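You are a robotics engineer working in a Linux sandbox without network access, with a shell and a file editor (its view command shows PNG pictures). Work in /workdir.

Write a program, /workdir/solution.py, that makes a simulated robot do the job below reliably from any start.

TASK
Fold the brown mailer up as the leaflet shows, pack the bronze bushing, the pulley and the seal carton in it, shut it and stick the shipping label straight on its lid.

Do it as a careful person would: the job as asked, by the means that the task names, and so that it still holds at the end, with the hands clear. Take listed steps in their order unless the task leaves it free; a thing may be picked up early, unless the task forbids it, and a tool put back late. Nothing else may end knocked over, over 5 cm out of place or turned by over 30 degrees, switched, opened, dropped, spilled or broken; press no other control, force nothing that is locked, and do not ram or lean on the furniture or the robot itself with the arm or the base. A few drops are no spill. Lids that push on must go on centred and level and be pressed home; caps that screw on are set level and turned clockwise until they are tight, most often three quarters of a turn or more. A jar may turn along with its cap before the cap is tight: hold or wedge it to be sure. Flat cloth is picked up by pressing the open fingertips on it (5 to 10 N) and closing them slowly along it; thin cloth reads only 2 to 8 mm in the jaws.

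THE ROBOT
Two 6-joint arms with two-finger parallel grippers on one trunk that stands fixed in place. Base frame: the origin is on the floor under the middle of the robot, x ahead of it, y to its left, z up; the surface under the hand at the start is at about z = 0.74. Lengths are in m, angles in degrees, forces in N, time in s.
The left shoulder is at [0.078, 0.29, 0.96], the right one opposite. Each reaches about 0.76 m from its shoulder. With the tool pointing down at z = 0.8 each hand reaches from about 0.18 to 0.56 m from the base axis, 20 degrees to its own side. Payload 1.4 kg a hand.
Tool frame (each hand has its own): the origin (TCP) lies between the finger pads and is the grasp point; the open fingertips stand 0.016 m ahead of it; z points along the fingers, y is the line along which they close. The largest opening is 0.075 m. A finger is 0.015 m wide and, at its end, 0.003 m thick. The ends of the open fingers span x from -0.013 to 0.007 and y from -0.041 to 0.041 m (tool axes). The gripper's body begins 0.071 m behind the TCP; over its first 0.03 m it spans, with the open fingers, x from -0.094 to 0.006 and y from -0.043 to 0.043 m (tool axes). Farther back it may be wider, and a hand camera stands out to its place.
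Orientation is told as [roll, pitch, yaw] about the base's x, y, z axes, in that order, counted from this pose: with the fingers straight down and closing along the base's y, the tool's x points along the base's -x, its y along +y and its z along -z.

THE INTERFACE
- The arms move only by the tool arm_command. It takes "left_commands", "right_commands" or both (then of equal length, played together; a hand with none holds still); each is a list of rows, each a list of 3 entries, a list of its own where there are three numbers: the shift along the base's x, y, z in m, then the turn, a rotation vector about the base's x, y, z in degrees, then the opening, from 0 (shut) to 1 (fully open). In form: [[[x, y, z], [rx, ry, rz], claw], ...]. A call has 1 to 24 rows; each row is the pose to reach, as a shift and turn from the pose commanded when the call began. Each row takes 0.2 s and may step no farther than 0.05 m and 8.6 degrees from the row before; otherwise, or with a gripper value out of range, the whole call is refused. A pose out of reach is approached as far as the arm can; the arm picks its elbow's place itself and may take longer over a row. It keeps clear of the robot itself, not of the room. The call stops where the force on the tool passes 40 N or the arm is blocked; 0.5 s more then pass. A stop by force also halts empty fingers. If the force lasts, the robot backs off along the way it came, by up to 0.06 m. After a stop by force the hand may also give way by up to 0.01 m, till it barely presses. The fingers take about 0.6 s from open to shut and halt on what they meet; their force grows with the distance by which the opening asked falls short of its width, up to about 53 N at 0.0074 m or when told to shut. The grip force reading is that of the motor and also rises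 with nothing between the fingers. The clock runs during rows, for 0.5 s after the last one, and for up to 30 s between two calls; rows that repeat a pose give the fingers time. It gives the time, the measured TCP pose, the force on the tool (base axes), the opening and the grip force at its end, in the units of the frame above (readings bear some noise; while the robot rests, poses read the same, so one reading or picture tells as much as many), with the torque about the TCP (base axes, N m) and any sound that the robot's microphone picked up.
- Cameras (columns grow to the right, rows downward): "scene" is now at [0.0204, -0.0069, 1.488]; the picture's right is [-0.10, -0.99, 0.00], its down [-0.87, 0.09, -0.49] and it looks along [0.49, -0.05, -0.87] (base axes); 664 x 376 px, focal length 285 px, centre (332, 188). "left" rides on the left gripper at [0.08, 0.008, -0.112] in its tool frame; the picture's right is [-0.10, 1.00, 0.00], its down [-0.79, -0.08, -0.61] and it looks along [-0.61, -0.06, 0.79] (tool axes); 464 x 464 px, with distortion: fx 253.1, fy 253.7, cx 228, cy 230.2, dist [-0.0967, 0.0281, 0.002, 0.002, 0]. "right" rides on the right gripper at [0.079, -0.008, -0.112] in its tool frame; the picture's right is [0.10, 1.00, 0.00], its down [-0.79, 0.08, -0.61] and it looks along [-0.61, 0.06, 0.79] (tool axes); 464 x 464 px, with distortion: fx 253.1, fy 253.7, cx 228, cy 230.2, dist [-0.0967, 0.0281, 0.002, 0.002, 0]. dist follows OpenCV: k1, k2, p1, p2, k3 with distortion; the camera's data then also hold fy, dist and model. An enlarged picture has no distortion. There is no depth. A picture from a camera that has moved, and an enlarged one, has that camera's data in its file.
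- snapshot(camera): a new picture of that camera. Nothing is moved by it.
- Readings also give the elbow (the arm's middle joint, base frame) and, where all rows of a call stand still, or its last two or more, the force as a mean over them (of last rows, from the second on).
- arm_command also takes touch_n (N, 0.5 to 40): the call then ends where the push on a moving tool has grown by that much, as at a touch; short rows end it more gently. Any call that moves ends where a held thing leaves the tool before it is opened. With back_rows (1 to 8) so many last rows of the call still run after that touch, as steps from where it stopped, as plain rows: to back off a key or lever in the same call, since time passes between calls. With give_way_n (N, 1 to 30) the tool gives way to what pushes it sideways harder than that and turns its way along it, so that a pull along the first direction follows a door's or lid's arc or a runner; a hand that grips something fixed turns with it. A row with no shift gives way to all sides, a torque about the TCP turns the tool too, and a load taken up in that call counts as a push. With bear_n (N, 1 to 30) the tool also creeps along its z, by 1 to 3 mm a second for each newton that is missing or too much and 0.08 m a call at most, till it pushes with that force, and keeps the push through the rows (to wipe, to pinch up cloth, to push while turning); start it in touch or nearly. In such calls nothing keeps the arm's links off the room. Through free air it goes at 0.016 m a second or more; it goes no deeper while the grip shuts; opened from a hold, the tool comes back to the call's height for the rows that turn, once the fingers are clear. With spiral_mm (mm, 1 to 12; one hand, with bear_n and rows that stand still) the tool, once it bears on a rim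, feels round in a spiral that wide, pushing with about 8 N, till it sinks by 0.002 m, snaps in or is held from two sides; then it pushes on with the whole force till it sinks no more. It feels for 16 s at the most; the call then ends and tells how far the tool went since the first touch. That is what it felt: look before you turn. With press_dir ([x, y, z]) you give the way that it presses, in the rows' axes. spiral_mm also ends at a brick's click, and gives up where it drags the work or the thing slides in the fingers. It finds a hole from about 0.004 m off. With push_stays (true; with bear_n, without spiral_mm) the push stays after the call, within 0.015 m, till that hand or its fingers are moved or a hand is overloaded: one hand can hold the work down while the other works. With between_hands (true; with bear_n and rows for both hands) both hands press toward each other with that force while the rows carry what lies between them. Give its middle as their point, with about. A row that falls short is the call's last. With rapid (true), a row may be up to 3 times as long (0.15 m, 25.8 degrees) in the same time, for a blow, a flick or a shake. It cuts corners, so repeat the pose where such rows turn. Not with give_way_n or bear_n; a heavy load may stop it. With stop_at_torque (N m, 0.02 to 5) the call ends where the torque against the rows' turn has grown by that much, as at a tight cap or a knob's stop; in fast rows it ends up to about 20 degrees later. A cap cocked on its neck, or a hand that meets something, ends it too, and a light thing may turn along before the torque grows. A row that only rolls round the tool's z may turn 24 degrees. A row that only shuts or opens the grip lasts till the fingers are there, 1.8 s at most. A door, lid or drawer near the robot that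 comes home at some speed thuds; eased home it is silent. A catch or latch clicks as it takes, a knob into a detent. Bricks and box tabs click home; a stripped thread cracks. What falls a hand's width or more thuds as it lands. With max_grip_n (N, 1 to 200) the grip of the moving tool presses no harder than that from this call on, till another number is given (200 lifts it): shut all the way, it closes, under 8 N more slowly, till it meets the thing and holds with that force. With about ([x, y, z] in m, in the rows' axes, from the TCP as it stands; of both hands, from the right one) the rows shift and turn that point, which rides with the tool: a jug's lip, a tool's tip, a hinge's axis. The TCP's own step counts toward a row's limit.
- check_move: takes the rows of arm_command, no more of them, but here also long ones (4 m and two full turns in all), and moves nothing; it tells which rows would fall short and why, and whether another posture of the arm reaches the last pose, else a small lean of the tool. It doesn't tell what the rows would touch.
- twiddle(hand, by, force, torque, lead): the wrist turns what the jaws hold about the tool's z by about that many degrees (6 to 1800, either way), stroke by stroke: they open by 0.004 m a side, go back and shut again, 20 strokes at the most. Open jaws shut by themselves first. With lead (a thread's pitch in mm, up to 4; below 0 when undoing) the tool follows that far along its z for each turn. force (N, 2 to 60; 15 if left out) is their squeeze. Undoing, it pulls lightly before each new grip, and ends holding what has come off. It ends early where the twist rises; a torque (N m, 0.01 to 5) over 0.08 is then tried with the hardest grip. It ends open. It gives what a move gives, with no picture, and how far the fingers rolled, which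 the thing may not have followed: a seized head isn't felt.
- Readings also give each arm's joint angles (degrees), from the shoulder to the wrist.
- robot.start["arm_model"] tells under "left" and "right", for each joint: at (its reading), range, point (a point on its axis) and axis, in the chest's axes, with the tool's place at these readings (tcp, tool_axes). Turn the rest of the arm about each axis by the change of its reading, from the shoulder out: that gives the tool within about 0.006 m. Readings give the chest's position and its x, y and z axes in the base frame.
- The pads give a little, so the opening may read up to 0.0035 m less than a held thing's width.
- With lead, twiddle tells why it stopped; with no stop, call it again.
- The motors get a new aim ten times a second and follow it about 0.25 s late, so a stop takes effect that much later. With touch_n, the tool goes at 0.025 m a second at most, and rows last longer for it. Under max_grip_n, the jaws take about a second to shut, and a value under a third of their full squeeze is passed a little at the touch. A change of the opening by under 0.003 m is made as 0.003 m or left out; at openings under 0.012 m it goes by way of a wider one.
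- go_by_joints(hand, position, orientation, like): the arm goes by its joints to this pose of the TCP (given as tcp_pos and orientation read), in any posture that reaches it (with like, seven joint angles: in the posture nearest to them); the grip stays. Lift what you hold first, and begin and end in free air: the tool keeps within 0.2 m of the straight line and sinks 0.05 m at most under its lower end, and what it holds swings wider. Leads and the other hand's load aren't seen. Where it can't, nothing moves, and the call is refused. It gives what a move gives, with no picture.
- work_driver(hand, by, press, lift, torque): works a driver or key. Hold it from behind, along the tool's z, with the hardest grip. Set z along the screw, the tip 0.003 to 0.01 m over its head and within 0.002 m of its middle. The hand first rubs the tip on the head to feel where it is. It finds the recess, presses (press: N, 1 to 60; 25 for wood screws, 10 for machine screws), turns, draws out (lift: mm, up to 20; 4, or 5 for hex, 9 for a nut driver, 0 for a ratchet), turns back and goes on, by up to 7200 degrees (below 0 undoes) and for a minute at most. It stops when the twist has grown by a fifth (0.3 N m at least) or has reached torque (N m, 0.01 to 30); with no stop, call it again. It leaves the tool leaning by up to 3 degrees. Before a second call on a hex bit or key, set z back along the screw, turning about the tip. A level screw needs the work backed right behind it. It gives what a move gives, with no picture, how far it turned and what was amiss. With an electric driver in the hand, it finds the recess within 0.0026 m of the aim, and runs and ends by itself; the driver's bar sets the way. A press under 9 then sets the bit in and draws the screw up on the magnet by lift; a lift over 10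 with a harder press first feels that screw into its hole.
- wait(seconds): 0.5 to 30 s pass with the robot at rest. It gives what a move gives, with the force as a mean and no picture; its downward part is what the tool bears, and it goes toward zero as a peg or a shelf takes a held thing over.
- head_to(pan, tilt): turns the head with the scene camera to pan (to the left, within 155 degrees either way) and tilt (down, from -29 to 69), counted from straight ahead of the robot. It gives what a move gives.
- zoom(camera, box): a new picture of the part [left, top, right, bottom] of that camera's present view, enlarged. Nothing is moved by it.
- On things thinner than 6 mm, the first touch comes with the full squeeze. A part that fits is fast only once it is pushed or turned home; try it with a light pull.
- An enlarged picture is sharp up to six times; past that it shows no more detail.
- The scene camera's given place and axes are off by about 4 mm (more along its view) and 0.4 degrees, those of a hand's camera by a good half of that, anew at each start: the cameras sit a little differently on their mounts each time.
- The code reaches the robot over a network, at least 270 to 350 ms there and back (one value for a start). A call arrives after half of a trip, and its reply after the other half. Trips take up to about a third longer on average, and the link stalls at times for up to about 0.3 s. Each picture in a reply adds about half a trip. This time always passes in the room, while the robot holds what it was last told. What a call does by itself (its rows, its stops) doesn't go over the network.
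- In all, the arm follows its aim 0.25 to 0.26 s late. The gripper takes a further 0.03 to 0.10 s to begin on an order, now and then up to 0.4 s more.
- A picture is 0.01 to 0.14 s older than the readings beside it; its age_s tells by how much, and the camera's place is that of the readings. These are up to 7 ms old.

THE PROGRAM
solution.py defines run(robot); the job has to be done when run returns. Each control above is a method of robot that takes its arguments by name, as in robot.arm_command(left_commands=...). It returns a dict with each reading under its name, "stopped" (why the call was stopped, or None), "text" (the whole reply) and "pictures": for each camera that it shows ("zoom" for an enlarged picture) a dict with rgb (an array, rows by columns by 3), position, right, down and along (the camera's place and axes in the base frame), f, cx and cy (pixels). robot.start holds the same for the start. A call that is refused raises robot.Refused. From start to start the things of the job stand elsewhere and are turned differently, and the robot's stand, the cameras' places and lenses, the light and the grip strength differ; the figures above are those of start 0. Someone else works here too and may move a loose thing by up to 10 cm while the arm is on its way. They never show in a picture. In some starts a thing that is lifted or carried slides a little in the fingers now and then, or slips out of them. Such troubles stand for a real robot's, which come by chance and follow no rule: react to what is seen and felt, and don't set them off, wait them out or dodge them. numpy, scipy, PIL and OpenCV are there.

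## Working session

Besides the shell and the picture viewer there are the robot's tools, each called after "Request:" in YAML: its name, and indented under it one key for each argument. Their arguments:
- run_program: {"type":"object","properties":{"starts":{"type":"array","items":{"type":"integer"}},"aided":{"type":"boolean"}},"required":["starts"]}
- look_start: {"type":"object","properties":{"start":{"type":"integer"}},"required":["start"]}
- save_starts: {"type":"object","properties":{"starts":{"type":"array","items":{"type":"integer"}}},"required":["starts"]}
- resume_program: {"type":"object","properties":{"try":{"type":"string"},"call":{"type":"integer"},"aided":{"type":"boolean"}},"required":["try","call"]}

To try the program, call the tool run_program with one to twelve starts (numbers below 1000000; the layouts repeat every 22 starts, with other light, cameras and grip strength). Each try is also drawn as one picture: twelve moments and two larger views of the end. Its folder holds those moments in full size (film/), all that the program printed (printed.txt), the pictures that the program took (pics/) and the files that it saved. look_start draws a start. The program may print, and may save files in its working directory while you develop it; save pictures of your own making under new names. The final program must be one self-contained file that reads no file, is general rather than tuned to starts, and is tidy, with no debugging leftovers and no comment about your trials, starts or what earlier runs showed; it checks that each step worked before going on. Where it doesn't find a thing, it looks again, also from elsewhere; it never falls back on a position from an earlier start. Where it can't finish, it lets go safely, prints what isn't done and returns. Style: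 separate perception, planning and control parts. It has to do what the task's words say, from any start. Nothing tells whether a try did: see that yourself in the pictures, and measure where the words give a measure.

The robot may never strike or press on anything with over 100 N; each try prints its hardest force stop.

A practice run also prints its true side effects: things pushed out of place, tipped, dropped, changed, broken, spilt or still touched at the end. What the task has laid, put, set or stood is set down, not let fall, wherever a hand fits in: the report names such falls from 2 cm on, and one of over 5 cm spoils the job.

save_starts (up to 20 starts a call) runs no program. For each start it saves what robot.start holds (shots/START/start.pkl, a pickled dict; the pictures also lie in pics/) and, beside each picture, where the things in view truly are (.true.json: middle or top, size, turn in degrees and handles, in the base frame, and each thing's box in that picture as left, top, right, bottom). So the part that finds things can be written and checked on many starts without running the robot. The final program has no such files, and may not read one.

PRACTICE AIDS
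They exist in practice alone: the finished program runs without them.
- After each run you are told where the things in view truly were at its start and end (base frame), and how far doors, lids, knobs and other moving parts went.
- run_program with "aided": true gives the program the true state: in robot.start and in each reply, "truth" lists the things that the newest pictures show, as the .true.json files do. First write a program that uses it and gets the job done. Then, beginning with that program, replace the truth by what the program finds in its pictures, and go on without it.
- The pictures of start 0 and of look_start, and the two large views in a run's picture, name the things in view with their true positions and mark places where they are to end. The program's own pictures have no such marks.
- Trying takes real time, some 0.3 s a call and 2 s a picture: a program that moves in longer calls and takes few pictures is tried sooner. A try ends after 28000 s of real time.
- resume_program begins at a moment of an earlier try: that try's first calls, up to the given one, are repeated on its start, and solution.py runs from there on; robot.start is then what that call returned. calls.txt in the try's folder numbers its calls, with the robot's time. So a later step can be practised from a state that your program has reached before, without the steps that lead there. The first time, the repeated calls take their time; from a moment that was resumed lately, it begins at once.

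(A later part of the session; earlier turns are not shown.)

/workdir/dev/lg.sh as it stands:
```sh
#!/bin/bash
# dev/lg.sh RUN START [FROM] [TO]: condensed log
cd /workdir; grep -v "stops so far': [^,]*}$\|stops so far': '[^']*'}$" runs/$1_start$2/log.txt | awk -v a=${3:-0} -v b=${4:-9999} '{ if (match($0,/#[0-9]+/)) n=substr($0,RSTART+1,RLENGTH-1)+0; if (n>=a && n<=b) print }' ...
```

```bash
cd /workdir && cat src/55_eyes.py src/37_shape.py
```

```text
# ======================================================================================
# Perception in action: taking the pictures that the estimate needs
# ======================================================================================

HEAD_TILT = 56.0


class Eyes:
    def __init__(self, rig, belief):
        self.rig, self.belief = rig, belief
        self.overview = None

    def survey(self, pan=0.0, tilt=HEAD_TILT):
        self.rig.turn_head(pan, tilt)
        self.overview = self.rig.view("scene")
        return self.overview

    def view_of(self, points, margin):
        """An enlarged picture of the scene that holds some points and a margin round them."""
        camera = self.belief.camera(self.overview)[0]
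        pixels, border = camera.project(points), margin * camera.scale_at(points.mean(0))
        size = np.array([camera.width, camera.height])
        return self.rig.view("scene", np.r_[np.clip(pixels.min(0) - border, 0, size - 20), np.clip(pixels.max(0) + border, 20, size)])

    def fit_flat(self, view, start=None, reaches=(8, 5, 3, 2)):
        """Take a view of the flat blank into the estimate if its edges fit."""
        mean, cov, matches = fit_edges(self.belief, [view], start, reaches)
        if match_share(matches) < 0.6:
            return False
        self.belief.mean, self.belief.cov, self.belief.seen = mean, cov, mean[:ANGLES.stop].copy()
        return True

    def find_flat_blank(self):
        for pan, tilt in ((0, HEAD_TILT), (0, HEAD_TILT + 6), (12, HEAD_TILT), (-12, HEAD_TILT)):
            centre = search_flat_blank(self.belief, self.survey(pan, tilt))[1]
            view = self.view_of(np.array([[*centre, TABLE_Z]]), 0.27)
            self.belief.expect_place(0.02, 5, *search_flat_blank(self.belief, view)[1:])
            if self.fit_flat(view):
                self.belief.colours["scene"] = colours_round_blank(self.belief, view)
                self.belief.table = Table(self.belief, self.overview)
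                return
        raise Failure("the flat mailer was not found")

    def calibrate_with(self, hand):
        """Learn an arm's errors from its camera's view of the flat blank. Returns the colours seen, or None."""
        view = self.rig.view(hand)
        if self.fit_flat(view, align_hand_view(self.belief, view), (5, 3, 2)):
            return colours_round_blank(self.belief, view)
        return None

    def look(self, polish=True):
        """Bring the estimate of the mailer up to date."""
        belief = self.belief
        for crease, spread in zip(CREASES, belief.spread()[ANGLES] / DEG):
            if crease in belief.springy:
                belief.expect_fold(crease, max(spread, 5))
        for margin in (0.03, 0.13, 0.05):
            belief.expect_place(0.01, 3)
            view = self.view_of(np.vstack([corners_of(belief.mailer(state)) for state in (belief.mean, belief.seen)]), margin)
            search = ShapeSearch(belief, view)
            state = self.best_fit(search, polish)
            misfit = search.misfit(state)
            if misfit < 400 and search.camera.shows(search.camera.project(corners_of(belief.mailer(state))), 0).all():
                break
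            belief.mean[:ANGLES.stop] = state
            belief.expect({crease: None for crease in belief.springy})
        belief.trust(state, 0.01, 3, 2)
        belief.seen = state
        if misfit > 4000:
            raise Failure("the mailer does not look as it should")

    def best_fit(self, search, polish):
        """The state that explains a view best, out of those that its silhouette and its edges suggest."""
        view, (best, second, *_) = search.view, search.candidates(self.belief.seen)

        def chosen(fits):
            return max(fits, key=lambda fit: search.fine_score(fit[0]) + 10 * fit[1])[0]

        fits = [self.fitted(view, best, 4), self.fitted(view, np.r_[best[PLACEMENT], self.belief.mean[ANGLES]], 6, (10, 7, 5, 3, 2))]
        if polish:
            fits += [self.fitted(view, search.polished(state), 1.5) for state, _ in fits] + [self.fitted(view, second, 4)]
            fits += [self.fitted(view, search.ears_sought(chosen(fits)), 2)]
        return chosen(fits)

    def glance(self):
        """Bring the mailer's place up to date; hands may hide or bend parts of it."""
        belief = self.belief
        for margin in (0.03, 0.13):
            near = copy.deepcopy(belief)
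            near.trust(belief.mean[:ANGLES.stop], 0.01, 3, 2)
            view = self.view_of(corners_of(belief.mailer()), margin)
            state = self.fitted(view, ShapeSearch(near, view).candidates(belief.seen)[0], 2)[0]
            moved = np.linalg.norm(state[:2] - belief.mean[:2])
            belief.mean[PLACEMENT] = belief.seen[PLACEMENT] = state[PLACEMENT]
            if moved < margin:
                return

    def fitted(self, view, state, folds, reaches=(5, 3, 2)):
        """A state of the mailer, refined by its edges, and how many more samples of them fit than do not."""
        near = copy.deepcopy(self.belief)
        near.trust(state, 0.003, 1, folds)
        mean, _, matches = fit_edges(near, [view], None, reaches)
        return mean[:ANGLES.stop], sum(2 * matched - seen for matched, seen in matches.values())

    def spot(self, name, near, reach=0.05):
        """A close look at a thing that should be near a place."""
        view = self.view_of(near[None], reach + 0.06)
        sighting = find_thing(name, self.belief, view, near, reach)
        return facing_feeder(sighting, self.belief, view) if name == LABEL and near[2] > FEEDER_TOP - MM else sighting

    def find(self, name):
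        """Seek a thing where it was, then all over the table, then also with the head turned."""
        belief = self.belief
        height, side = (FEEDER_TOP, -1) if name == LABEL else (TABLE_Z, 1)

        def guesses():
            if name in belief.things:
                yield belief.things[name].place, 0.4
            for pan in (0, 25 * side):
                if pan:
                    self.survey(pan)
                for y in (0.35 * side, 0.0, -0.35 * side):
                    zone = np.array([(belief.table.front + belief.table.back) / 2, y, height])
                    yield find_thing(name, belief, self.view_of(zone[None], 0.26), zone, 0.34).place, 0.6

        pose = self.overview
        sighting = next((found for near, least in guesses() if (found := self.spot(name, near)).quality > least), None)
        if self.overview is not pose:
            self.survey()
        if sighting is None:
            raise Failure(f"the {name} was not found")
        belief.things[name] = sighting
        return sighting

    def sight_from(self, hand, name, near, reach):
        """A thing as a hand's camera sees it, or None."""
        sighting = find_thing(name, self.belief, self.rig.view(hand), near, reach)
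        return sighting if sighting.quality > 0.5 else None


def card_evidence(view, colours):
    """A picture that is 1 on card, lit or shaded, -1 on the table and 0 on all else."""
    gap = max(colours.yellow - colours.table_yellow, 0.06)
    yellow = np.clip((view.yellow - colours.yellow + gap / 2) / (gap / 4), -1, 1)
    bright = np.clip((view.light - colours.light + 0.25) / 0.1, 0, 1)
    warm = cv2.erode((view.warmth > colours.warmth - 0.24).astype(np.uint8), np.ones((3, 3)))
    return (warm * np.minimum(yellow + bright, 1)).astype(np.float32)


CORNER_PANEL = np.concatenate([[number] * len(panel.outline) for number, panel in enumerate(PANELS.values())])
CORNER_POINT = np.vstack([np.c_[panel.outline, np.full(len(panel.outline), CARD / 2)] for panel in PANELS.values()])
CORNER_SPLITS = np.flatnonzero(np.diff(CORNER_PANEL)) + 1


def corners_of(mailer):
    return np.einsum("nij,nj->ni", mailer.rotations[CORNER_PANEL], CORNER_POINT) + mailer.shifts[CORNER_PANEL]


def silhouette(mailer, camera):
    mask = np.zeros((camera.height, camera.width), np.uint8)
    polygons = np.split(np.round(16 * camera.project(corners_of(mailer))).astype(np.int32), CORNER_SPLITS)
    for polygon in polygons:
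        cv2.fillPoly(mask, [polygon], 1, shift=4)
    cv2.polylines(mask, polygons, True, 1, max(1, round(0.7 * CARD * camera.scale_at(mailer.origin))), shift=4)
    return mask


ACROSS_FLUTES = np.abs(EDGE_NORMAL[:, 1]) > 0.7


def flutes_seen(mailer, view, camera):
    """How many samples of the edges that are cut across the flutes show their dashes, less those that do not."""
    panels = EDGE_PANEL[ACROSS_FLUTES]
    rotations = mailer.rotations[panels]
    points = np.einsum("nij,nj->ni", rotations, EDGE_POINT[ACROSS_FLUTES]) + mailer.shifts[panels]
    outward = np.einsum("nij,nj->ni", rotations, EDGE_NORMAL[ACROSS_FLUTES])
    to_eye = camera.position - points
    seen = (outward * to_eye).sum(1) > 0.4 * np.linalg.norm(to_eye, axis=1)
    seen[seen] = mailer.first_hit(camera.position, points[seen], panels[seen])[1] > 0.997
    along = np.cross(outward, rotations[:, :, 2])[seen, None] * np.linspace(-3.2 * MM, 3.2 * MM, 5)[:, None]
    pixels = camera.project(points[seen, None] + along)
    on_card = (read(view.warmth, pixels).mean(1) > 0.1) & camera.shows(pixels).all(1)
    return np.clip(read(view.light, pixels).std(1) / 0.06 - 0.6, -0.6, 1) @ on_card


def shape_moves():
    """The changes of the state that a search tries: of the place, of one crease, of a crease against the next."""
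    basis = np.eye(ANGLES.stop)
    folds = dict(zip(CREASES, basis[ANGLES] * DEG))
    moves = [basis[0] * 0.7 * MM, basis[1] * 0.7 * MM, basis[5] * 0.25 * DEG] + list(folds.values())
    return moves + [folds[panel.parent] - folds[name] for name, panel in PANELS.items()
                    if panel.parent in folds and panel.axis @ PANELS[panel.parent].axis > 0.5]


SHAPE_MOVES = shape_moves()


class ShapeSearch:
    """Seeks the mailer's place and folds by its silhouette."""

    def __init__(self, belief, view):
        self.belief, self.view, self.camera = belief, view, belief.camera(view)[0]
        self.evidence = card_evidence(view, belief.colours[view.name])
        self.pixel_area = (self.camera.scale_at(belief.mean[:3]) * MM) ** -2
        self.expected, self.spread = belief.mean[:ANGLES.stop], belief.spread()[:ANGLES.stop]
        self.moves = [move for move in SHAPE_MOVES if (self.spread[ANGLES][move[ANGLES] != 0] > 4.5 * DEG).all()]
        ears = np.r_[np.zeros(ANGLES.start, bool), [crease.endswith("ear") for crease in CREASES]]
        self.ear_moves, self.most_surprise = [move for move in self.moves if move[ears].any()], np.where(ears, 100, np.inf)

    def score(self, state):
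        """The area of card that a state explains (square mm), less costs for what is unlikely."""
        mailer = self.belief.mailer(state)
        explained = cv2.sumElems(self.evidence * silhouette(mailer, self.camera))[0] * self.pixel_area
        sunk = np.maximum(TABLE_Z - corners_of(mailer)[:, 2], 0).max() / MM
        surprise = np.minimum(60 * np.log1p(((state - self.expected) / self.spread) ** 2), self.most_surprise)
        return explained - surprise.sum() - 20 * sunk

    def climb(self, state, sizes=(30, 12, 5, 2)):
        best = self.score(state)
        for size in sizes:
            for _ in range(3):
                before = best
                for move in self.moves:
                    for step in (size * move, -size * move):
                        while (score := self.score(state + step)) > best:
                            state, best = state + step, score
                if best < before + 20:
                    break
        return best, state

    def fine_score(self, state):
        return self.score(state) + 18 * flutes_seen(self.belief.mailer(state), self.view, self.camera)

    def polished(self, state):
        """The state with each doubtful crease where its cut edge shows best."""
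        for move in [move for move in self.moves if move[ANGLES].any()] * 2:
            options = [state + size * move for size in np.arange(-27, 28, 1.5)]
            state = max(options, key=self.fine_score)
        return state

    def ears_sought(self, state):
        """The state with each ear where its cut edge shows best; the silhouette seldom tells whether it is folded."""
        for move in self.ear_moves:
            options = [state + (angle - state @ move / DEG ** 2) * move for angle in np.arange(-60, 130, 2.0)]
            state = max([state] + options, key=self.fine_score)
        return state

    def relocated(self, state, reach=0.14):
        """The same shape at the place and yaw where it fits best."""
        options, pad = [], int(reach * self.camera.scale_at(state[:3]))
        evidence = np.pad(self.evidence, pad)
        for swing in range(-40, 41, 8):
            turned = state.copy()
            turned[5] += swing * DEG
            scores = cv2.matchTemplate(evidence, silhouette(self.belief.mailer(turned), self.camera).astype(np.float32), cv2.TM_CCORR)
            shift = np.array(cv2.minMaxLoc(scores)[3]) - pad
            turned[:3] = self.camera.back_project(self.camera.project(state[:3]) + shift, TABLE_Z)
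            options.append((self.score(turned), turned))
        return max(options, key=lambda option: option[0])[1]

    def misfit(self, state):
        """The area (square mm) of the larger patches in which a state and the picture disagree."""
        mask = silhouette(self.belief.mailer(state), self.camera)
        card = cv2.GaussianBlur(self.evidence, (0, 0), 1.5)
        count, pieces = cv2.connectedComponents((card > 0.4).astype(np.uint8))
        shares = np.bincount(pieces[mask > 0], minlength=count) / np.maximum(np.bincount(pieces.ravel()), 1)
        wrong = np.where(mask > 0, card < -0.4, (pieces > 0) & (shares[pieces] > 0.2))
        side = int(5 / np.sqrt(self.pixel_area)) + 1
        return cv2.morphologyEx(wrong.astype(np.uint8), cv2.MORPH_OPEN, np.ones((side, side))).sum() * self.pixel_area

    def candidates(self, earlier):
        """States near the expected one and near an earlier one, or else wherever the mailer has gone; the best first."""
        options = [self.climb(self.expected), self.climb(earlier)]
        if self.misfit(max(options, key=lambda option: option[0])[1]) > 400:
            options += [self.climb(self.relocated(start), (12, 5, 30, 12, 5, 2)) for start in (self.expected, earlier)]
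        return [state for _, state in sorted(options, key=lambda option: -option[0])]
```

```bash
cd /workdir && python3 dev/mont.py 3 500 129:133,139:141 107_start8; grep -n "def plan_shut" -B32 -A60 src/64_folds.py; grep -n "def press_touches" -A22 src/64_folds.py
```

```text
/workdir/runs/107_start8 142
299-        cost, number = planner.choose(side, sequences, [[mailer]] * 2 + [[stage] for stage in stages[1:]], others)
300-        options.append((cost + ((lean - lid) / 8) ** 2, side, sequences[number]))
301-    return best_option(options)[1]
302-
303-
304-def wing_touches(mailer, side):
305-    """Entry behind a half-folded wing, and the stroke that presses it flat on the lid, which sways and gives."""
306-    wing = side + " lid wing"
307-    start, lid, spot = mailer.angles[wing], mailer.angles["lid"], (SIGN[side] * 123, 164)
308-    first, second = (touch_on(mailer, wing, spot, {wing: start - behind}, shapes=[{}, {"lid": lid + 6}]) for behind in (30, 12))
309-    fold = [second]
310-    for angle in [*np.linspace(start + 8, 135, 6), 150, 163, 172, 174]:
311-        sway = np.interp(angle, [start, start + 20, 105, 135, 150, 163, 172, 174], [lid, lid + 7, lid, lid - 7, *(min(lid - 12, -36) - np.array([0, 7, 14, 18]))])
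312-        ahead = {wing: min(angle, 172), "lid": sway}
313-        fold.append(touch_on(mailer, wing, spot, ahead, (0.4 * angle + 30) / 41))
314-    return [coming_to(first), fold]
315-
316-
317-def astride_lid(mailer, camera, lean, lid, tuck, tuck_force=0.0, lid_force=0.0):
318-    """One fingertip on the tuck flap and the other on the lid."""
319-    shape = mailer.folded({"lid": lid, "tuck flap": tuck})
320-    down_flap = np.interp(lid, [0, 30, 66, 72, 80, 90], [24, 36, 35, 26, 12, -5])
321-    front = shape.on_panel("tuck flap", 0, 214.2 + down_flap, -1.4 - np.interp(lid, [70, 78], [0, 5]))
322-    rear, least = shape.on_panel("lid", 0, 168.6, -1.4), np.interp(lid, [0, 30, 31], [10, 0, -30])
323-    if rear[2] < front[2] + 0.058 * sin(least):
324-        rear = front + 0.058 * mailer.way(0, cos(least), sin(least))
325-    across = mailer.way(1, 0, 0)
326-    along = np.cross(unit(rear - front), across)
327-    axes = tool_axes(along * cos(lean) - across * sin(lean), camera * (across * cos(lean) + along * sin(lean)))
328-    return Aim((front + rear) / 2, axes, np.linalg.norm(rear - front), tuck_force * shape.face("tuck flap") + lid_force * shape.face("lid"))
329-
330-
331:def plan_shut(planner, mailer):
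332-    """The hand and the aims that swing the lid down while they steer the tuck flap in behind the front wall."""
333-    lid, tuck = mailer.angles["lid"], mailer.angles["tuck flap"]
334-    stages = [(-12, tuck, 0.3, 0), (5, tuck + 3, 0.5, 0), (18, tuck + 8, 1, 0), (29, 84, 2, 0), (37, 92, 2.8, 0), (44, 101, 3.2, 1),
335-              (50, 108, 3.5, 2.5), (54, 112, 3.5, 3), (59, 112, 3.5, 3), (64, 110, 3.5, 3), (69, 106, 3, 4), (74, 102, 1, 4.5), (82, 97, 0, 5)]
336-    stages = [(lid, tuck, 0, 0)] + [stage for stage in stages if stage[0] > min(lid + 8, 50)]
337-    shapes = [[mailer.folded({"lid": stage[0], "tuck flap": stage[1]})] for stage in stages]
338-    ways = list(itertools.product((-1, 1), (-30, -20, -10, 0, 10, 20, 30)))
339-    sequences = [[astride_lid(mailer, *way, *stage) for stage in stages] for way in ways]
340-    loose = [[aim._replace(tip=aim.tip + 4 * MM * UP, width=aim.width + 4 * MM, push=NO_PUSH) for aim in aims[::3]] for aims in sequences]
341-    options = []
342-    for hand in HANDS:
343-        cost, number = planner.choose(hand, loose, shapes[::3], planner.idle(other(hand)), np.array([(lean / 30) ** 2 for _, lean in ways]))
344-        options.append((cost, hand, sequences[number]))
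345-    return best_option(options)
346-
347-
348-def press_touches(mailer):
349-    """Entry and push that press the nearly shut lid home."""
350-    lid = min(mailer.angles["lid"], 80)
351-    first = touch_on(mailer, "lid", (0, 200), {"lid": lid - 8}, shapes=[{}])
352-    push = [touch_on(mailer, "lid", (0, 200), {"lid": angle, "tuck flap": 182 - angle}, force) for angle, force in ((lid, 1), (84, 4), (90, 10))]
353-    return [coming_to(first, 0.04)[::2], push]
354-
355-
356-# ======================================================================================
357-# Planning: the parts and the label
358-# ======================================================================================
359-
360-CLEAR_X, CLEAR_Y = 71.0, -40.0  # the wings and the tuck flap come down beyond these lines
361-
362-
363-class Carry(NamedTuple):
364-    take: Aim
365-    put: Aim
366-    width: float
367-
368-
369-def above(aim, height):
370-    """An aim some way up, half along the tool's lean, with the fingers left as they are."""
371-    return Aim(aim.tip + height * aim.axes[:, 2] * [0.5, 0.5, 1] / aim.axes[2, 2], aim.axes)
372-
373-
374-def plan_take(planner, name, width, headings):
375-    """The cost of the left hand's best grip on a part, as upright as it can be, and that grip."""
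376-    place, grips, leans = planner.belief.things[name].place, [], np.array([0, 12, 20, 28, 36, 44, 50])
377-    for lean, heading in itertools.product(leans, headings):
378-        axes = leaning((cos(heading), sin(heading)), lean, (cos(heading), sin(heading)))
379-        grips.append(Aim(place + 8 * MM * axes[:, 2] * [1, 1, 0] + (2 + 7 * sin(lean)) * MM * UP, axes, width + 0.025))
380-    cost, number = planner.choose("left", [[raised(aim, 3 * MM), drawn_back(aim, 0.08)] for aim in grips],
381-                                  [[planner.belief.mailer()]] * 2, None, np.repeat(leans / 8, len(headings)) ** 2)
382-    return cost, grips[number]
383-
384-
385-def plan_put(planner, name, take, places, width):
386-    """The cost and the aim of setting a part down at one of some places: narrow way along the box, maybe tilted on its rim."""
387-    mailer = planner.belief.mailer()
388-    body = (planner.belief.things[name].at(SHAPES[name]) - take.tip) @ take.axes
389-    tilts = np.degrees(np.arccos(np.clip(ATTITUDES[:, 2] @ take.axes[2], -1, 1)))
390-    puts, penalties = [], []
391-    for place, number in itertools.product(places, np.flatnonzero(tilts < 28)):
348:def press_touches(mailer):
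349-    """Entry and push that press the nearly shut lid home."""
350-    lid = min(mailer.angles["lid"], 80)
351-    first = touch_on(mailer, "lid", (0, 200), {"lid": lid - 8}, shapes=[{}])
352-    push = [touch_on(mailer, "lid", (0, 200), {"lid": angle, "tuck flap": 182 - angle}, force) for angle, force in ((lid, 1), (84, 4), (90, 10))]
353-    return [coming_to(first, 0.04)[::2], push]
354-
355-
356-# ======================================================================================
357-# Planning: the parts and the label
358-# ======================================================================================
359-
360-CLEAR_X, CLEAR_Y = 71.0, -40.0  # the wings and the tuck flap come down beyond these lines
361-
362-
363-class Carry(NamedTuple):
364-    take: Aim
365-    put: Aim
366-    width: float
367-
368-
369-def above(aim, height):
370-    """An aim some way up, half along the tool's lean, with the fingers left as they are."""
```

View /workdir/tmp/a.png

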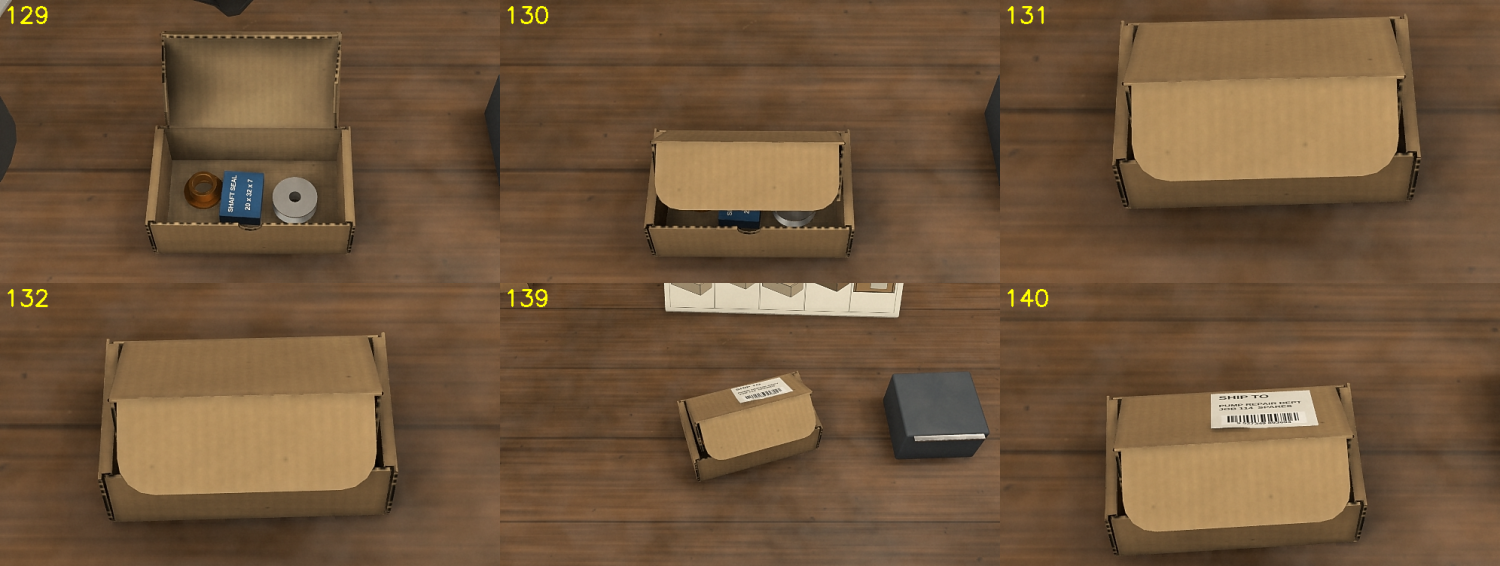

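```bash
cd /workdir; for s in 5 10 6 12 16 3 19; do echo "== $s: $(grep FAILED runs/107_start$s/log.txt)"; done; cat src/66_hands.py; W=200 dev/lg.sh 107 19 100 200
```

```text
== 5: 
== 10: FAILED right hand out of reach, approached as far as the arm can: row 9 (row 9: the arm would meet the other arm; short by 0.008 m and 0.0 degrees)
== 6: FAILED the tuck flap did not come right
== 12: FAILED dragging the blank did not come right
== 16: FAILED the label is not straight on the lid
== 3: FAILED dragging the blank did not come right
== 19: FAILED dragging the blank did not come right


# ======================================================================================
# Control: what the hands do
# ======================================================================================


class Hands:
    def __init__(self, rig, planner):
        self.rig, self.planner, self.arms = rig, planner, rig.arms
        self.gripping = set()
        self.holder = None

    def travel(self, hand, aim, hold=0):
        self.rig.swing({hand: self.planner.route(hand, aim)}, hold)

    def retire(self):
        """Take both hands out of the picture, the one that held the work last."""
        for hand in sorted(HANDS, key=lambda hand: hand == self.holder):
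            if np.linalg.norm(self.arms[hand].aim().tip - rest_aim(hand).tip) > 0.03:
                self.travel(hand, rest_aim(hand))
            if self.arms[hand].adrift:
                self.rig.resync(hand)
        self.holder = None

    def enter(self, hand, aims):
        """Travel to the first aim and go on through the others to the last, which is next to the card."""
        self.travel(hand, aims[0])
        if len(aims) > 2:
            self.rig.move(hand, *aims[1:-1])
        self.rig.approach(hand, aims[-1])

    def follow(self, hand, aims, stride=1, limit=0.02, step=10 * MM, blocked=np.inf):
        """Go through aims, taking out after every few what the soft arm has lagged. Returns the last correction."""
        offset = NO_PUSH
        for start in range(0, len(aims), stride):
            part = aims[start:start + stride]
            self.rig.move(hand, *[aim._replace(tip=aim.tip + offset) for aim in part], step=step, hold=1, may_slip=3)
            lag = part[-1].tip - self.arms[hand].pose()[0]
            if np.linalg.norm(lag) > blocked:
                raise Failure(f"the {hand} hand is held up")
            offset = offset + 0.7 * lag
            offset = offset * min(1, limit / max(np.linalg.norm(offset), 1e-9))
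        return offset

    def press_to(self, hand, aim, way):
        """Push on along a way till the fingertips have got as far as an aim."""
        beyond = 0.0
        for _ in range(4):
            lag = (aim.tip - self.arms[hand].pose()[0]) @ way
            if lag < 1.5 * MM or beyond > 0.02:
                return
            beyond += lag
            self.rig.move(hand, aim._replace(tip=aim.tip + beyond * way), step=4 * MM, hold=2)

    def retrace(self, hand, aims, away=None):
        """Go back through aims without pushing, then away, by default along the tool."""
        aims = [aim._replace(push=NO_PUSH) for aim in aims[::-1]]
        self.rig.move(hand, *aims, step=12 * MM, hold=1)
        self.withdraw(hand, -0.06 * aims[-1].axes[:, 2] if away is None else away)

    def withdraw(self, hand, way, *first):
        """After some first aims, go as much of a way as the arm's reach allows."""
        aim = self.arms[hand].aim()
        shares = [share for share in (1, 0.8, 0.6, 0.4, 0.2) if self.arms[hand].joints_for(aim.tip + share * way, aim.axes) is not None]
        self.rig.move(hand, *first, Aim(aim.tip + max(shares, default=0) * way))

    def hover(self, hand, aim):
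        self.travel(hand, clear_of(aim))

    def hold_down(self, hand, aim, force):
        self.holder = hand
        self.rig.move(hand, raised(aim, 7 * MM), hold=1)
        self.rig.move(hand, aim, Aim(push=-force * UP), step=4 * MM, hold=1)

    def relax(self, hand):
        """Stop pushing, and stay where the fingertips have got to."""
        self.rig.move(hand, Aim(self.arms[hand].pose()[0]), hold=2, may_slip=3)

    def ease(self, hand):
        """Take the sideways strain out of a hand that presses on something, so that it drags nothing as it leaves."""
        arm = self.arms[hand]
        aim = arm.aim()
        tip, axes = arm.pose()
        return [Aim(tip, axes, None, aim.push), Aim(tip, axes, None, aim.push), Aim(), Aim(tip + 8 * MM * UP)]

    def let_go(self, hand):
        aim = self.arms[hand].aim()
        self.withdraw(hand, clear_of(aim).tip - aim.tip, *self.ease(hand))

    def grip(self, hand, force, width=0.0, push=NO_PUSH):
        """Shut the fingers with a force. Returns their opening."""
        self.gripping.add(hand)
        self.rig.move(hand, Aim(width=width, push=push), hold=8, max_grip_n=force)
        return self.arms[hand].width

    def open(self, hand, width, push=NO_PUSH):
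        self.rig.move(hand, Aim(width=width, push=push), hold=2, may_slip=1, max_grip_n=200)
        self.gripping.discard(hand)

    def release(self, hand, width=0.04):
        """Stop pushing, open the fingers and draw them back."""
        self.relax(hand)
        self.open(hand, width)
        self.withdraw(hand, -0.06 * self.arms[hand].aim().axes[:, 2])

    def back_out(self, hand):
        """Get a hand clear of the work from wherever it has come to be."""
        aim = Aim(*self.arms[hand].pose())
        if aim.tip[2] < TABLE_Z + 0.2:
            for goal in (raised(drawn_back(aim, 0.06), 0.015), raised(aim, 0.05)):
                with contextlib.suppress(Failure):
                    self.rig.move(hand, aim, goal, hold=1)
                    return

    def recover(self):
        """Let go and bring both arms to rest after a move has gone wrong."""
        order = sorted(HANDS, key=lambda hand: hand == self.holder)
        for hand in order:
            if hand in self.gripping:
                with contextlib.suppress(Failure):
                    self.open(hand, min(self.arms[hand].width + 0.015, JAW_SPAN))
            self.back_out(hand)
        for hand in order:
            for _ in range(3):
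                try:
                    self.travel(hand, rest_aim(hand), hold=2)
                    self.rig.resync(hand)
                    break
                except Failure:
                    self.back_out(hand)
#101 look p34 1s (466,133,154) d(-1,2,1)  
#101 > dragging the blank
#113 look p38 1s (455,139,169) d(-0,3,0)  
#113 > dragging the blank
#125 look p42 2s (445,143,-178) d(-0,2,1)  
#125 > dragging the blank
#147 look p49 1s (417,140,-160) d(-1,2,0)  
#147 > dragging the blank
#161 look p54 1s (396,115,-131) d(-1,3,1)  
FAILED dragging the blank did not come right
calls 161 real 340 s
```

```bash
cd /workdir && cat src/50_rig.py
```

```text
# ======================================================================================
# Control: moving the fingertips to true poses with soft arms
# ======================================================================================

NO_PUSH = np.zeros(3)
ROWS_PER_CALL = 24


class Stopped(Failure):
    """The robot ended a move early."""


def row_of(stop):
    """The number of the row in which a call was stopped."""
    found = re.search(r"row (\d+)", stop)
    return int(found[1]) if found else 1


class Aim(NamedTuple):
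    """A waypoint of the fingertips' middle. What is None stays as it was; a push must be repeated."""
    tip: np.ndarray = None
    axes: np.ndarray = None
    width: float = None
    push: np.ndarray = NO_PUSH


def raised(aim, height):
    return aim._replace(tip=aim.tip + height * UP)


def drawn_back(aim, distance):
    return aim._replace(tip=aim.tip - distance * aim.axes[:, 2])


class Row(NamedTuple):
    """One step of an arm: the joint readings wanted and the command that brings them about."""
    wanted: np.ndarray
    command: np.ndarray
    width: float
    push: np.ndarray
    sliding: np.ndarray  # which way each joint last slid, -1 to 1


class Arm:
    def __init__(self, hand, belief, reply):
        self.hand, self.chain, self.belief = hand, CHAINS[hand], belief
        self.read(reply)
        self.row = Row(self.joints, self.joints, min(self.width, JAW_SPAN), NO_PUSH, np.zeros(6))
        self.adrift = False  # whether a stop has left the robot's command to this arm uncertain

    def read(self, reply):
        self.joints = np.delete(reply[self.hand + "_joint angles"], 2) * DEG
        self.width = reply[self.hand + "_gripper_width"]
        self.force = np.array(reply[self.hand + "_contact_force"])

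    def stay_here(self):
        self.row = Row(self.joints, self.joints, self.row.width, NO_PUSH, np.zeros(6))
        self.adrift = True

    def errors(self, joints, push):
        """True joint angles less those read, while the fingertips push with a force."""
        bending = self.belief.mean[FLEX[self.hand]] * self.chain.push_torques(joints, push)
        return self.belief.joint_errors(self.hand, joints) - bending

    def pose_at(self, joints, push=NO_PUSH):
        tip, axes = self.chain.tip(joints + self.errors(joints, push))
        return tip + self.belief.mean[BASE_SHIFT[self.hand]], axes

    def pose(self):
        """Where the fingertips are."""
        return self.pose_at(self.joints, self.row.push)

    def aim(self):
        """Where the fingertips were last sent."""
        return Aim(*self.pose_at(self.row.wanted, self.row.push), self.row.width, self.row.push)

    def postures(self, tips, axes):
        """About the joint readings for many poses at once."""
        return self.chain.solve(tips - self.belief.mean[BASE_SHIFT[self.hand]], axes) - self.belief.mean[OFFSETS[self.hand]]

    def poses(self, joints):
        """About the fingertips' poses for many joint readings at once."""
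        tips, axes = self.chain.tips(joints + self.belief.mean[OFFSETS[self.hand]])
        return tips + self.belief.mean[BASE_SHIFT[self.hand]], axes

    def joints_for(self, tip, axes, push=NO_PUSH):
        """The joint readings at which the fingertips truly have a pose, or None."""
        true = self.chain.solve(tip - self.belief.mean[BASE_SHIFT[self.hand]], axes)
        if np.isnan(true).any():
            return None
        joints = true - self.errors(true - self.errors(true, push), push)
        return joints if self.chain.margin(joints) > 0 else None

    def balls(self, joints=None, width=None):
        """The room that the arm takes up, now or at other readings."""
        joints, width = self.joints if joints is None else joints, self.width if width is None else width
        return self.chain.balls(joints + self.errors(joints, NO_PUSH), width) + np.r_[self.belief.mean[BASE_SHIFT[self.hand]], 0]

    def row_after(self, last, wanted, width, push):
        sliding = np.clip(last.sliding + (wanted - last.wanted) / (0.25 * DEG), -1, 1)
        command = wanted + sliding * self.chain.friction(wanted) + self.chain.push_torques(wanted, push) / SERVO_STIFFNESS
        return Row(wanted, command, width, push, sliding)

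    def line(self, last, start, end, count):
        """Rows along a straight line between two aims."""
        rows, swing = [], log_rot(end.axes @ start.axes.T)
        for share in np.arange(1, count + 1) / count:
            tip, push = start.tip + share * (end.tip - start.tip), start.push + share * (end.push - start.push)
            wanted = self.joints_for(tip, exp_rot(share * swing) @ start.axes, push)
            if wanted is None:
                raise Failure(f"the {self.hand} hand cannot reach {np.round(tip, 3)}")
            last = self.row_after(last, wanted, start.width + share * (end.width - start.width), push)
            rows.append(last)
        return rows

    def sweep(self, last, wanted, width):
        """Rows along a straight line of the joints."""
        first, count = last, int(np.abs(wanted - last.wanted).max() / (6 * DEG)) + 1
        rows = []
        for share in np.arange(1, count + 1) / count:
            last = self.row_after(last, first.wanted + share * (wanted - first.wanted), width, NO_PUSH)
            rows.append(last)
        return rows

    def miss(self):
        """From the fingertips to their aim, along the tool's axes."""
        tip, axes = self.pose()
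        return (self.aim().tip - tip) @ axes

    def correction(self):
        """A row that takes out, with the wrist, what the sticking of the joints has left across the tool."""
        row, change = self.row, np.zeros(6)
        slopes = self.chain.tip_slopes(self.joints)[3:5] @ self.pose()[1][:, :2]
        change[3:5] = np.linalg.solve(slopes @ slopes.T + 1e-4 * np.eye(2), slopes @ self.miss()[:2])
        moved = np.abs(change) > 0.15 * DEG
        onward = moved & (change * row.sliding > 0)
        command = np.where(onward, row.command + change, row.command)
        command = np.where(moved & ~onward, self.joints + change + np.sign(change) * self.chain.friction(self.joints), command)
        return row._replace(command=command, sliding=np.where(moved, np.sign(change), row.sliding))

    def step_between(self, first, second):
        """The shift and turn (degrees) of the commanded TCP from one row to another."""
        (start, start_axes), (end, end_axes) = (self.chain.forward(row.command)[:2] for row in (first, second))
        return end - start, log_rot(end_axes @ start_axes.T) / DEG


class Rig:
    """The robot's controls, in true poses."""

    def __init__(self, robot, belief):
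        self.robot = robot
        self.arms = {hand: Arm(hand, belief, robot.start) for hand in HANDS}
        self.clicks = 0

    def call(self, control, **arguments):
        try:
            reply = getattr(self.robot, control)(**arguments)
        except self.robot.Refused as refusal:
            raise Stopped(str(refusal))
        for arm in self.arms.values():
            arm.read(reply)
        self.clicks += "click" in str(reply.get("heard"))
        return reply

    def play(self, rows, hold=0, may_slip=0, **options):
        """Run rows for one or both hands, then rest for some more."""
        count = max(map(len, rows.values())) + hold
        rows = {hand: self.led(hand_rows + hand_rows[-1:] * (count - len(hand_rows))) for hand, hand_rows in rows.items()}
        steps = self.shortened([self.arms[hand] for hand in rows], zip(*rows.values()))
        while steps:
            part, steps = steps[:ROWS_PER_CALL], steps[ROWS_PER_CALL:]
            done = [[self.arms[hand].row for hand in rows]] + part
            reply = self.send(dict(zip(rows, zip(*part))), options)
            trouble = reply["stopped"] or next((f"{key}: {reply[key]}" for key in reply if "reach" in key), None)
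            if trouble:
                number = min(row_of(trouble), len(part))
                left = dict(zip(rows, map(list, zip(*done[number:] + steps))))
                left = {hand: left.get(hand, [arm.row]) for hand, arm in self.arms.items()}
                for hand, row in zip(rows, done[number - 1]):
                    self.arms[hand].row = row
                for arm in self.arms.values() if reply["stopped"] else ():
                    arm.stay_here()
                if may_slip and "held thing left" in trouble:
                    return self.play(left, 1, may_slip - 1, **options)
                raise Stopped(trouble)
        return reply

    def send(self, rows, options):
        commands = {
            hand + "_commands": [
                [*(v.tolist() for v in self.arms[hand].step_between(self.arms[hand].row, row)), float(np.clip(row.width / JAW_SPAN, 0, 1))]
                for row in hand_rows
            ]
            for hand, hand_rows in rows.items()
        }
        reply = self.call("arm_command", **commands, **options)
        for hand, hand_rows in rows.items():
            self.arms[hand].row = hand_rows[-1]
        return reply

    @staticmethod
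    def led(rows):
        """The same rows with the slow wrist joints commanded a little early."""
        return [a._replace(command=a.command + WRIST_DELAY * (b.wanted - a.wanted)) for a, b in zip(rows, rows[1:] + rows[-1:])]

    @staticmethod
    def shortened(arms, steps):
        """The same steps, with those divided that are longer than the robot allows."""
        result, last = [], [arm.row for arm in arms]
        for step in steps:
            sizes = [arm.step_between(a, b) for arm, a, b in zip(arms, last, step)]
            count = 1 + int(max(max(np.linalg.norm(shift) / 0.046, np.linalg.norm(swing) / 8.0) for shift, swing in sizes))
            for share in np.arange(1, count + 1) / count:
                result.append([b._replace(command=a.command + share * (b.command - a.command)) for a, b in zip(last, step)])
            last = step
        return result

    def move_together(self, paths, step=20 * MM, spin=5.0, hold=0, **options):
        """Lead the hands through equally many aims, in straight lines of at most step and spin a row."""
        starts = {hand: self.arms[hand].aim() for hand in paths}
        rows = {hand: [self.arms[hand].row] for hand in paths}
        for aims in zip(*paths.values()):
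            ends, count = {}, 1
            for (hand, start), aim in zip(starts.items(), aims):
                end = ends[hand] = Aim(*(old if new is None else new for old, new in zip(start, aim)))
                count = max(count, np.linalg.norm(end.tip - start.tip) / step, np.linalg.norm(end.push - start.push) / 4,
                            np.linalg.norm(log_rot(end.axes @ start.axes.T)) / DEG / spin)
            for hand in paths:
                rows[hand] += self.arms[hand].line(rows[hand][-1], starts[hand], ends[hand], int(np.ceil(count - 0.01)))
            starts = ends
        return self.play({hand: rows[hand][1:] for hand in paths}, hold, **options)

    def move(self, hand, *aims, **options):
        return self.move_together({hand: aims}, **options)

    def approach(self, hand, aim):
        """Go to an aim next to something, slowly at the last, and settle there."""
        way = aim.tip - self.arms[hand].aim().tip
        if np.linalg.norm(way) > 0.02:
            self.move(hand, aim._replace(tip=aim.tip - 0.015 * unit(way)))
        self.move(hand, aim, step=5 * MM, hold=2)
        self.settle(hand)

    def swing(self, routes, hold=0):
        """Take hands through free air by way of far-off aims, joint by joint."""
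        rows = {}
        for hand, aims in routes.items():
            arm = self.arms[hand]
            rows[hand] = [arm.row]
            for aim in aims:
                wanted, last = arm.joints_for(aim.tip, aim.axes), rows[hand][-1]
                if wanted is None:
                    raise Failure(f"the {hand} hand cannot reach {np.round(aim.tip, 3)}")
                rows[hand] += [last] + arm.sweep(last, wanted, last.width if aim.width is None else aim.width)
        self.play({hand: hand_rows[2:] for hand, hand_rows in rows.items()}, hold)

    def settle(self, *hands, within=1.2 * MM, tries=3):
        """Work hands that hang free closer to their aims."""
        for _ in range(tries):
            arms = [self.arms[hand] for hand in hands]
            rows = {arm.hand: [arm.correction()] for arm in arms if np.linalg.norm(arm.miss()[:2]) > within}
            if not rows:
                return
            self.play(rows, hold=1)

    def view(self, name, box=None):
        """A new picture of a camera, or of a part of its field."""
        if box is None:
            picture = self.robot.snapshot(camera=name)["pictures"][name]
        else:
            picture = self.robot.zoom(camera=name, box=[int(round(side)) for side in box])["pictures"]["zoom"]
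        return View(name, picture, {hand: arm.joints for hand, arm in self.arms.items()},
                    {hand: arm.width for hand, arm in self.arms.items()})

    def turn_head(self, pan, tilt):
        self.call("head_to", pan=pan, tilt=tilt)

    def wait(self, seconds):
        self.call("wait", seconds=seconds)

    def resync(self, hand):
        """After a stop, make the robot's command to a free arm agree with the arm's readings again."""
        reply, arm = self.call("wait", seconds=0.5), self.arms[hand]
        arm.stay_here()
        self.call("go_by_joints", hand=hand, position=list(reply[hand + "_tcp_pos"]),
                  orientation=list(reply[hand + "_orientation"]), like=list(reply[hand + "_joint angles"]))
        arm.adrift = False
```

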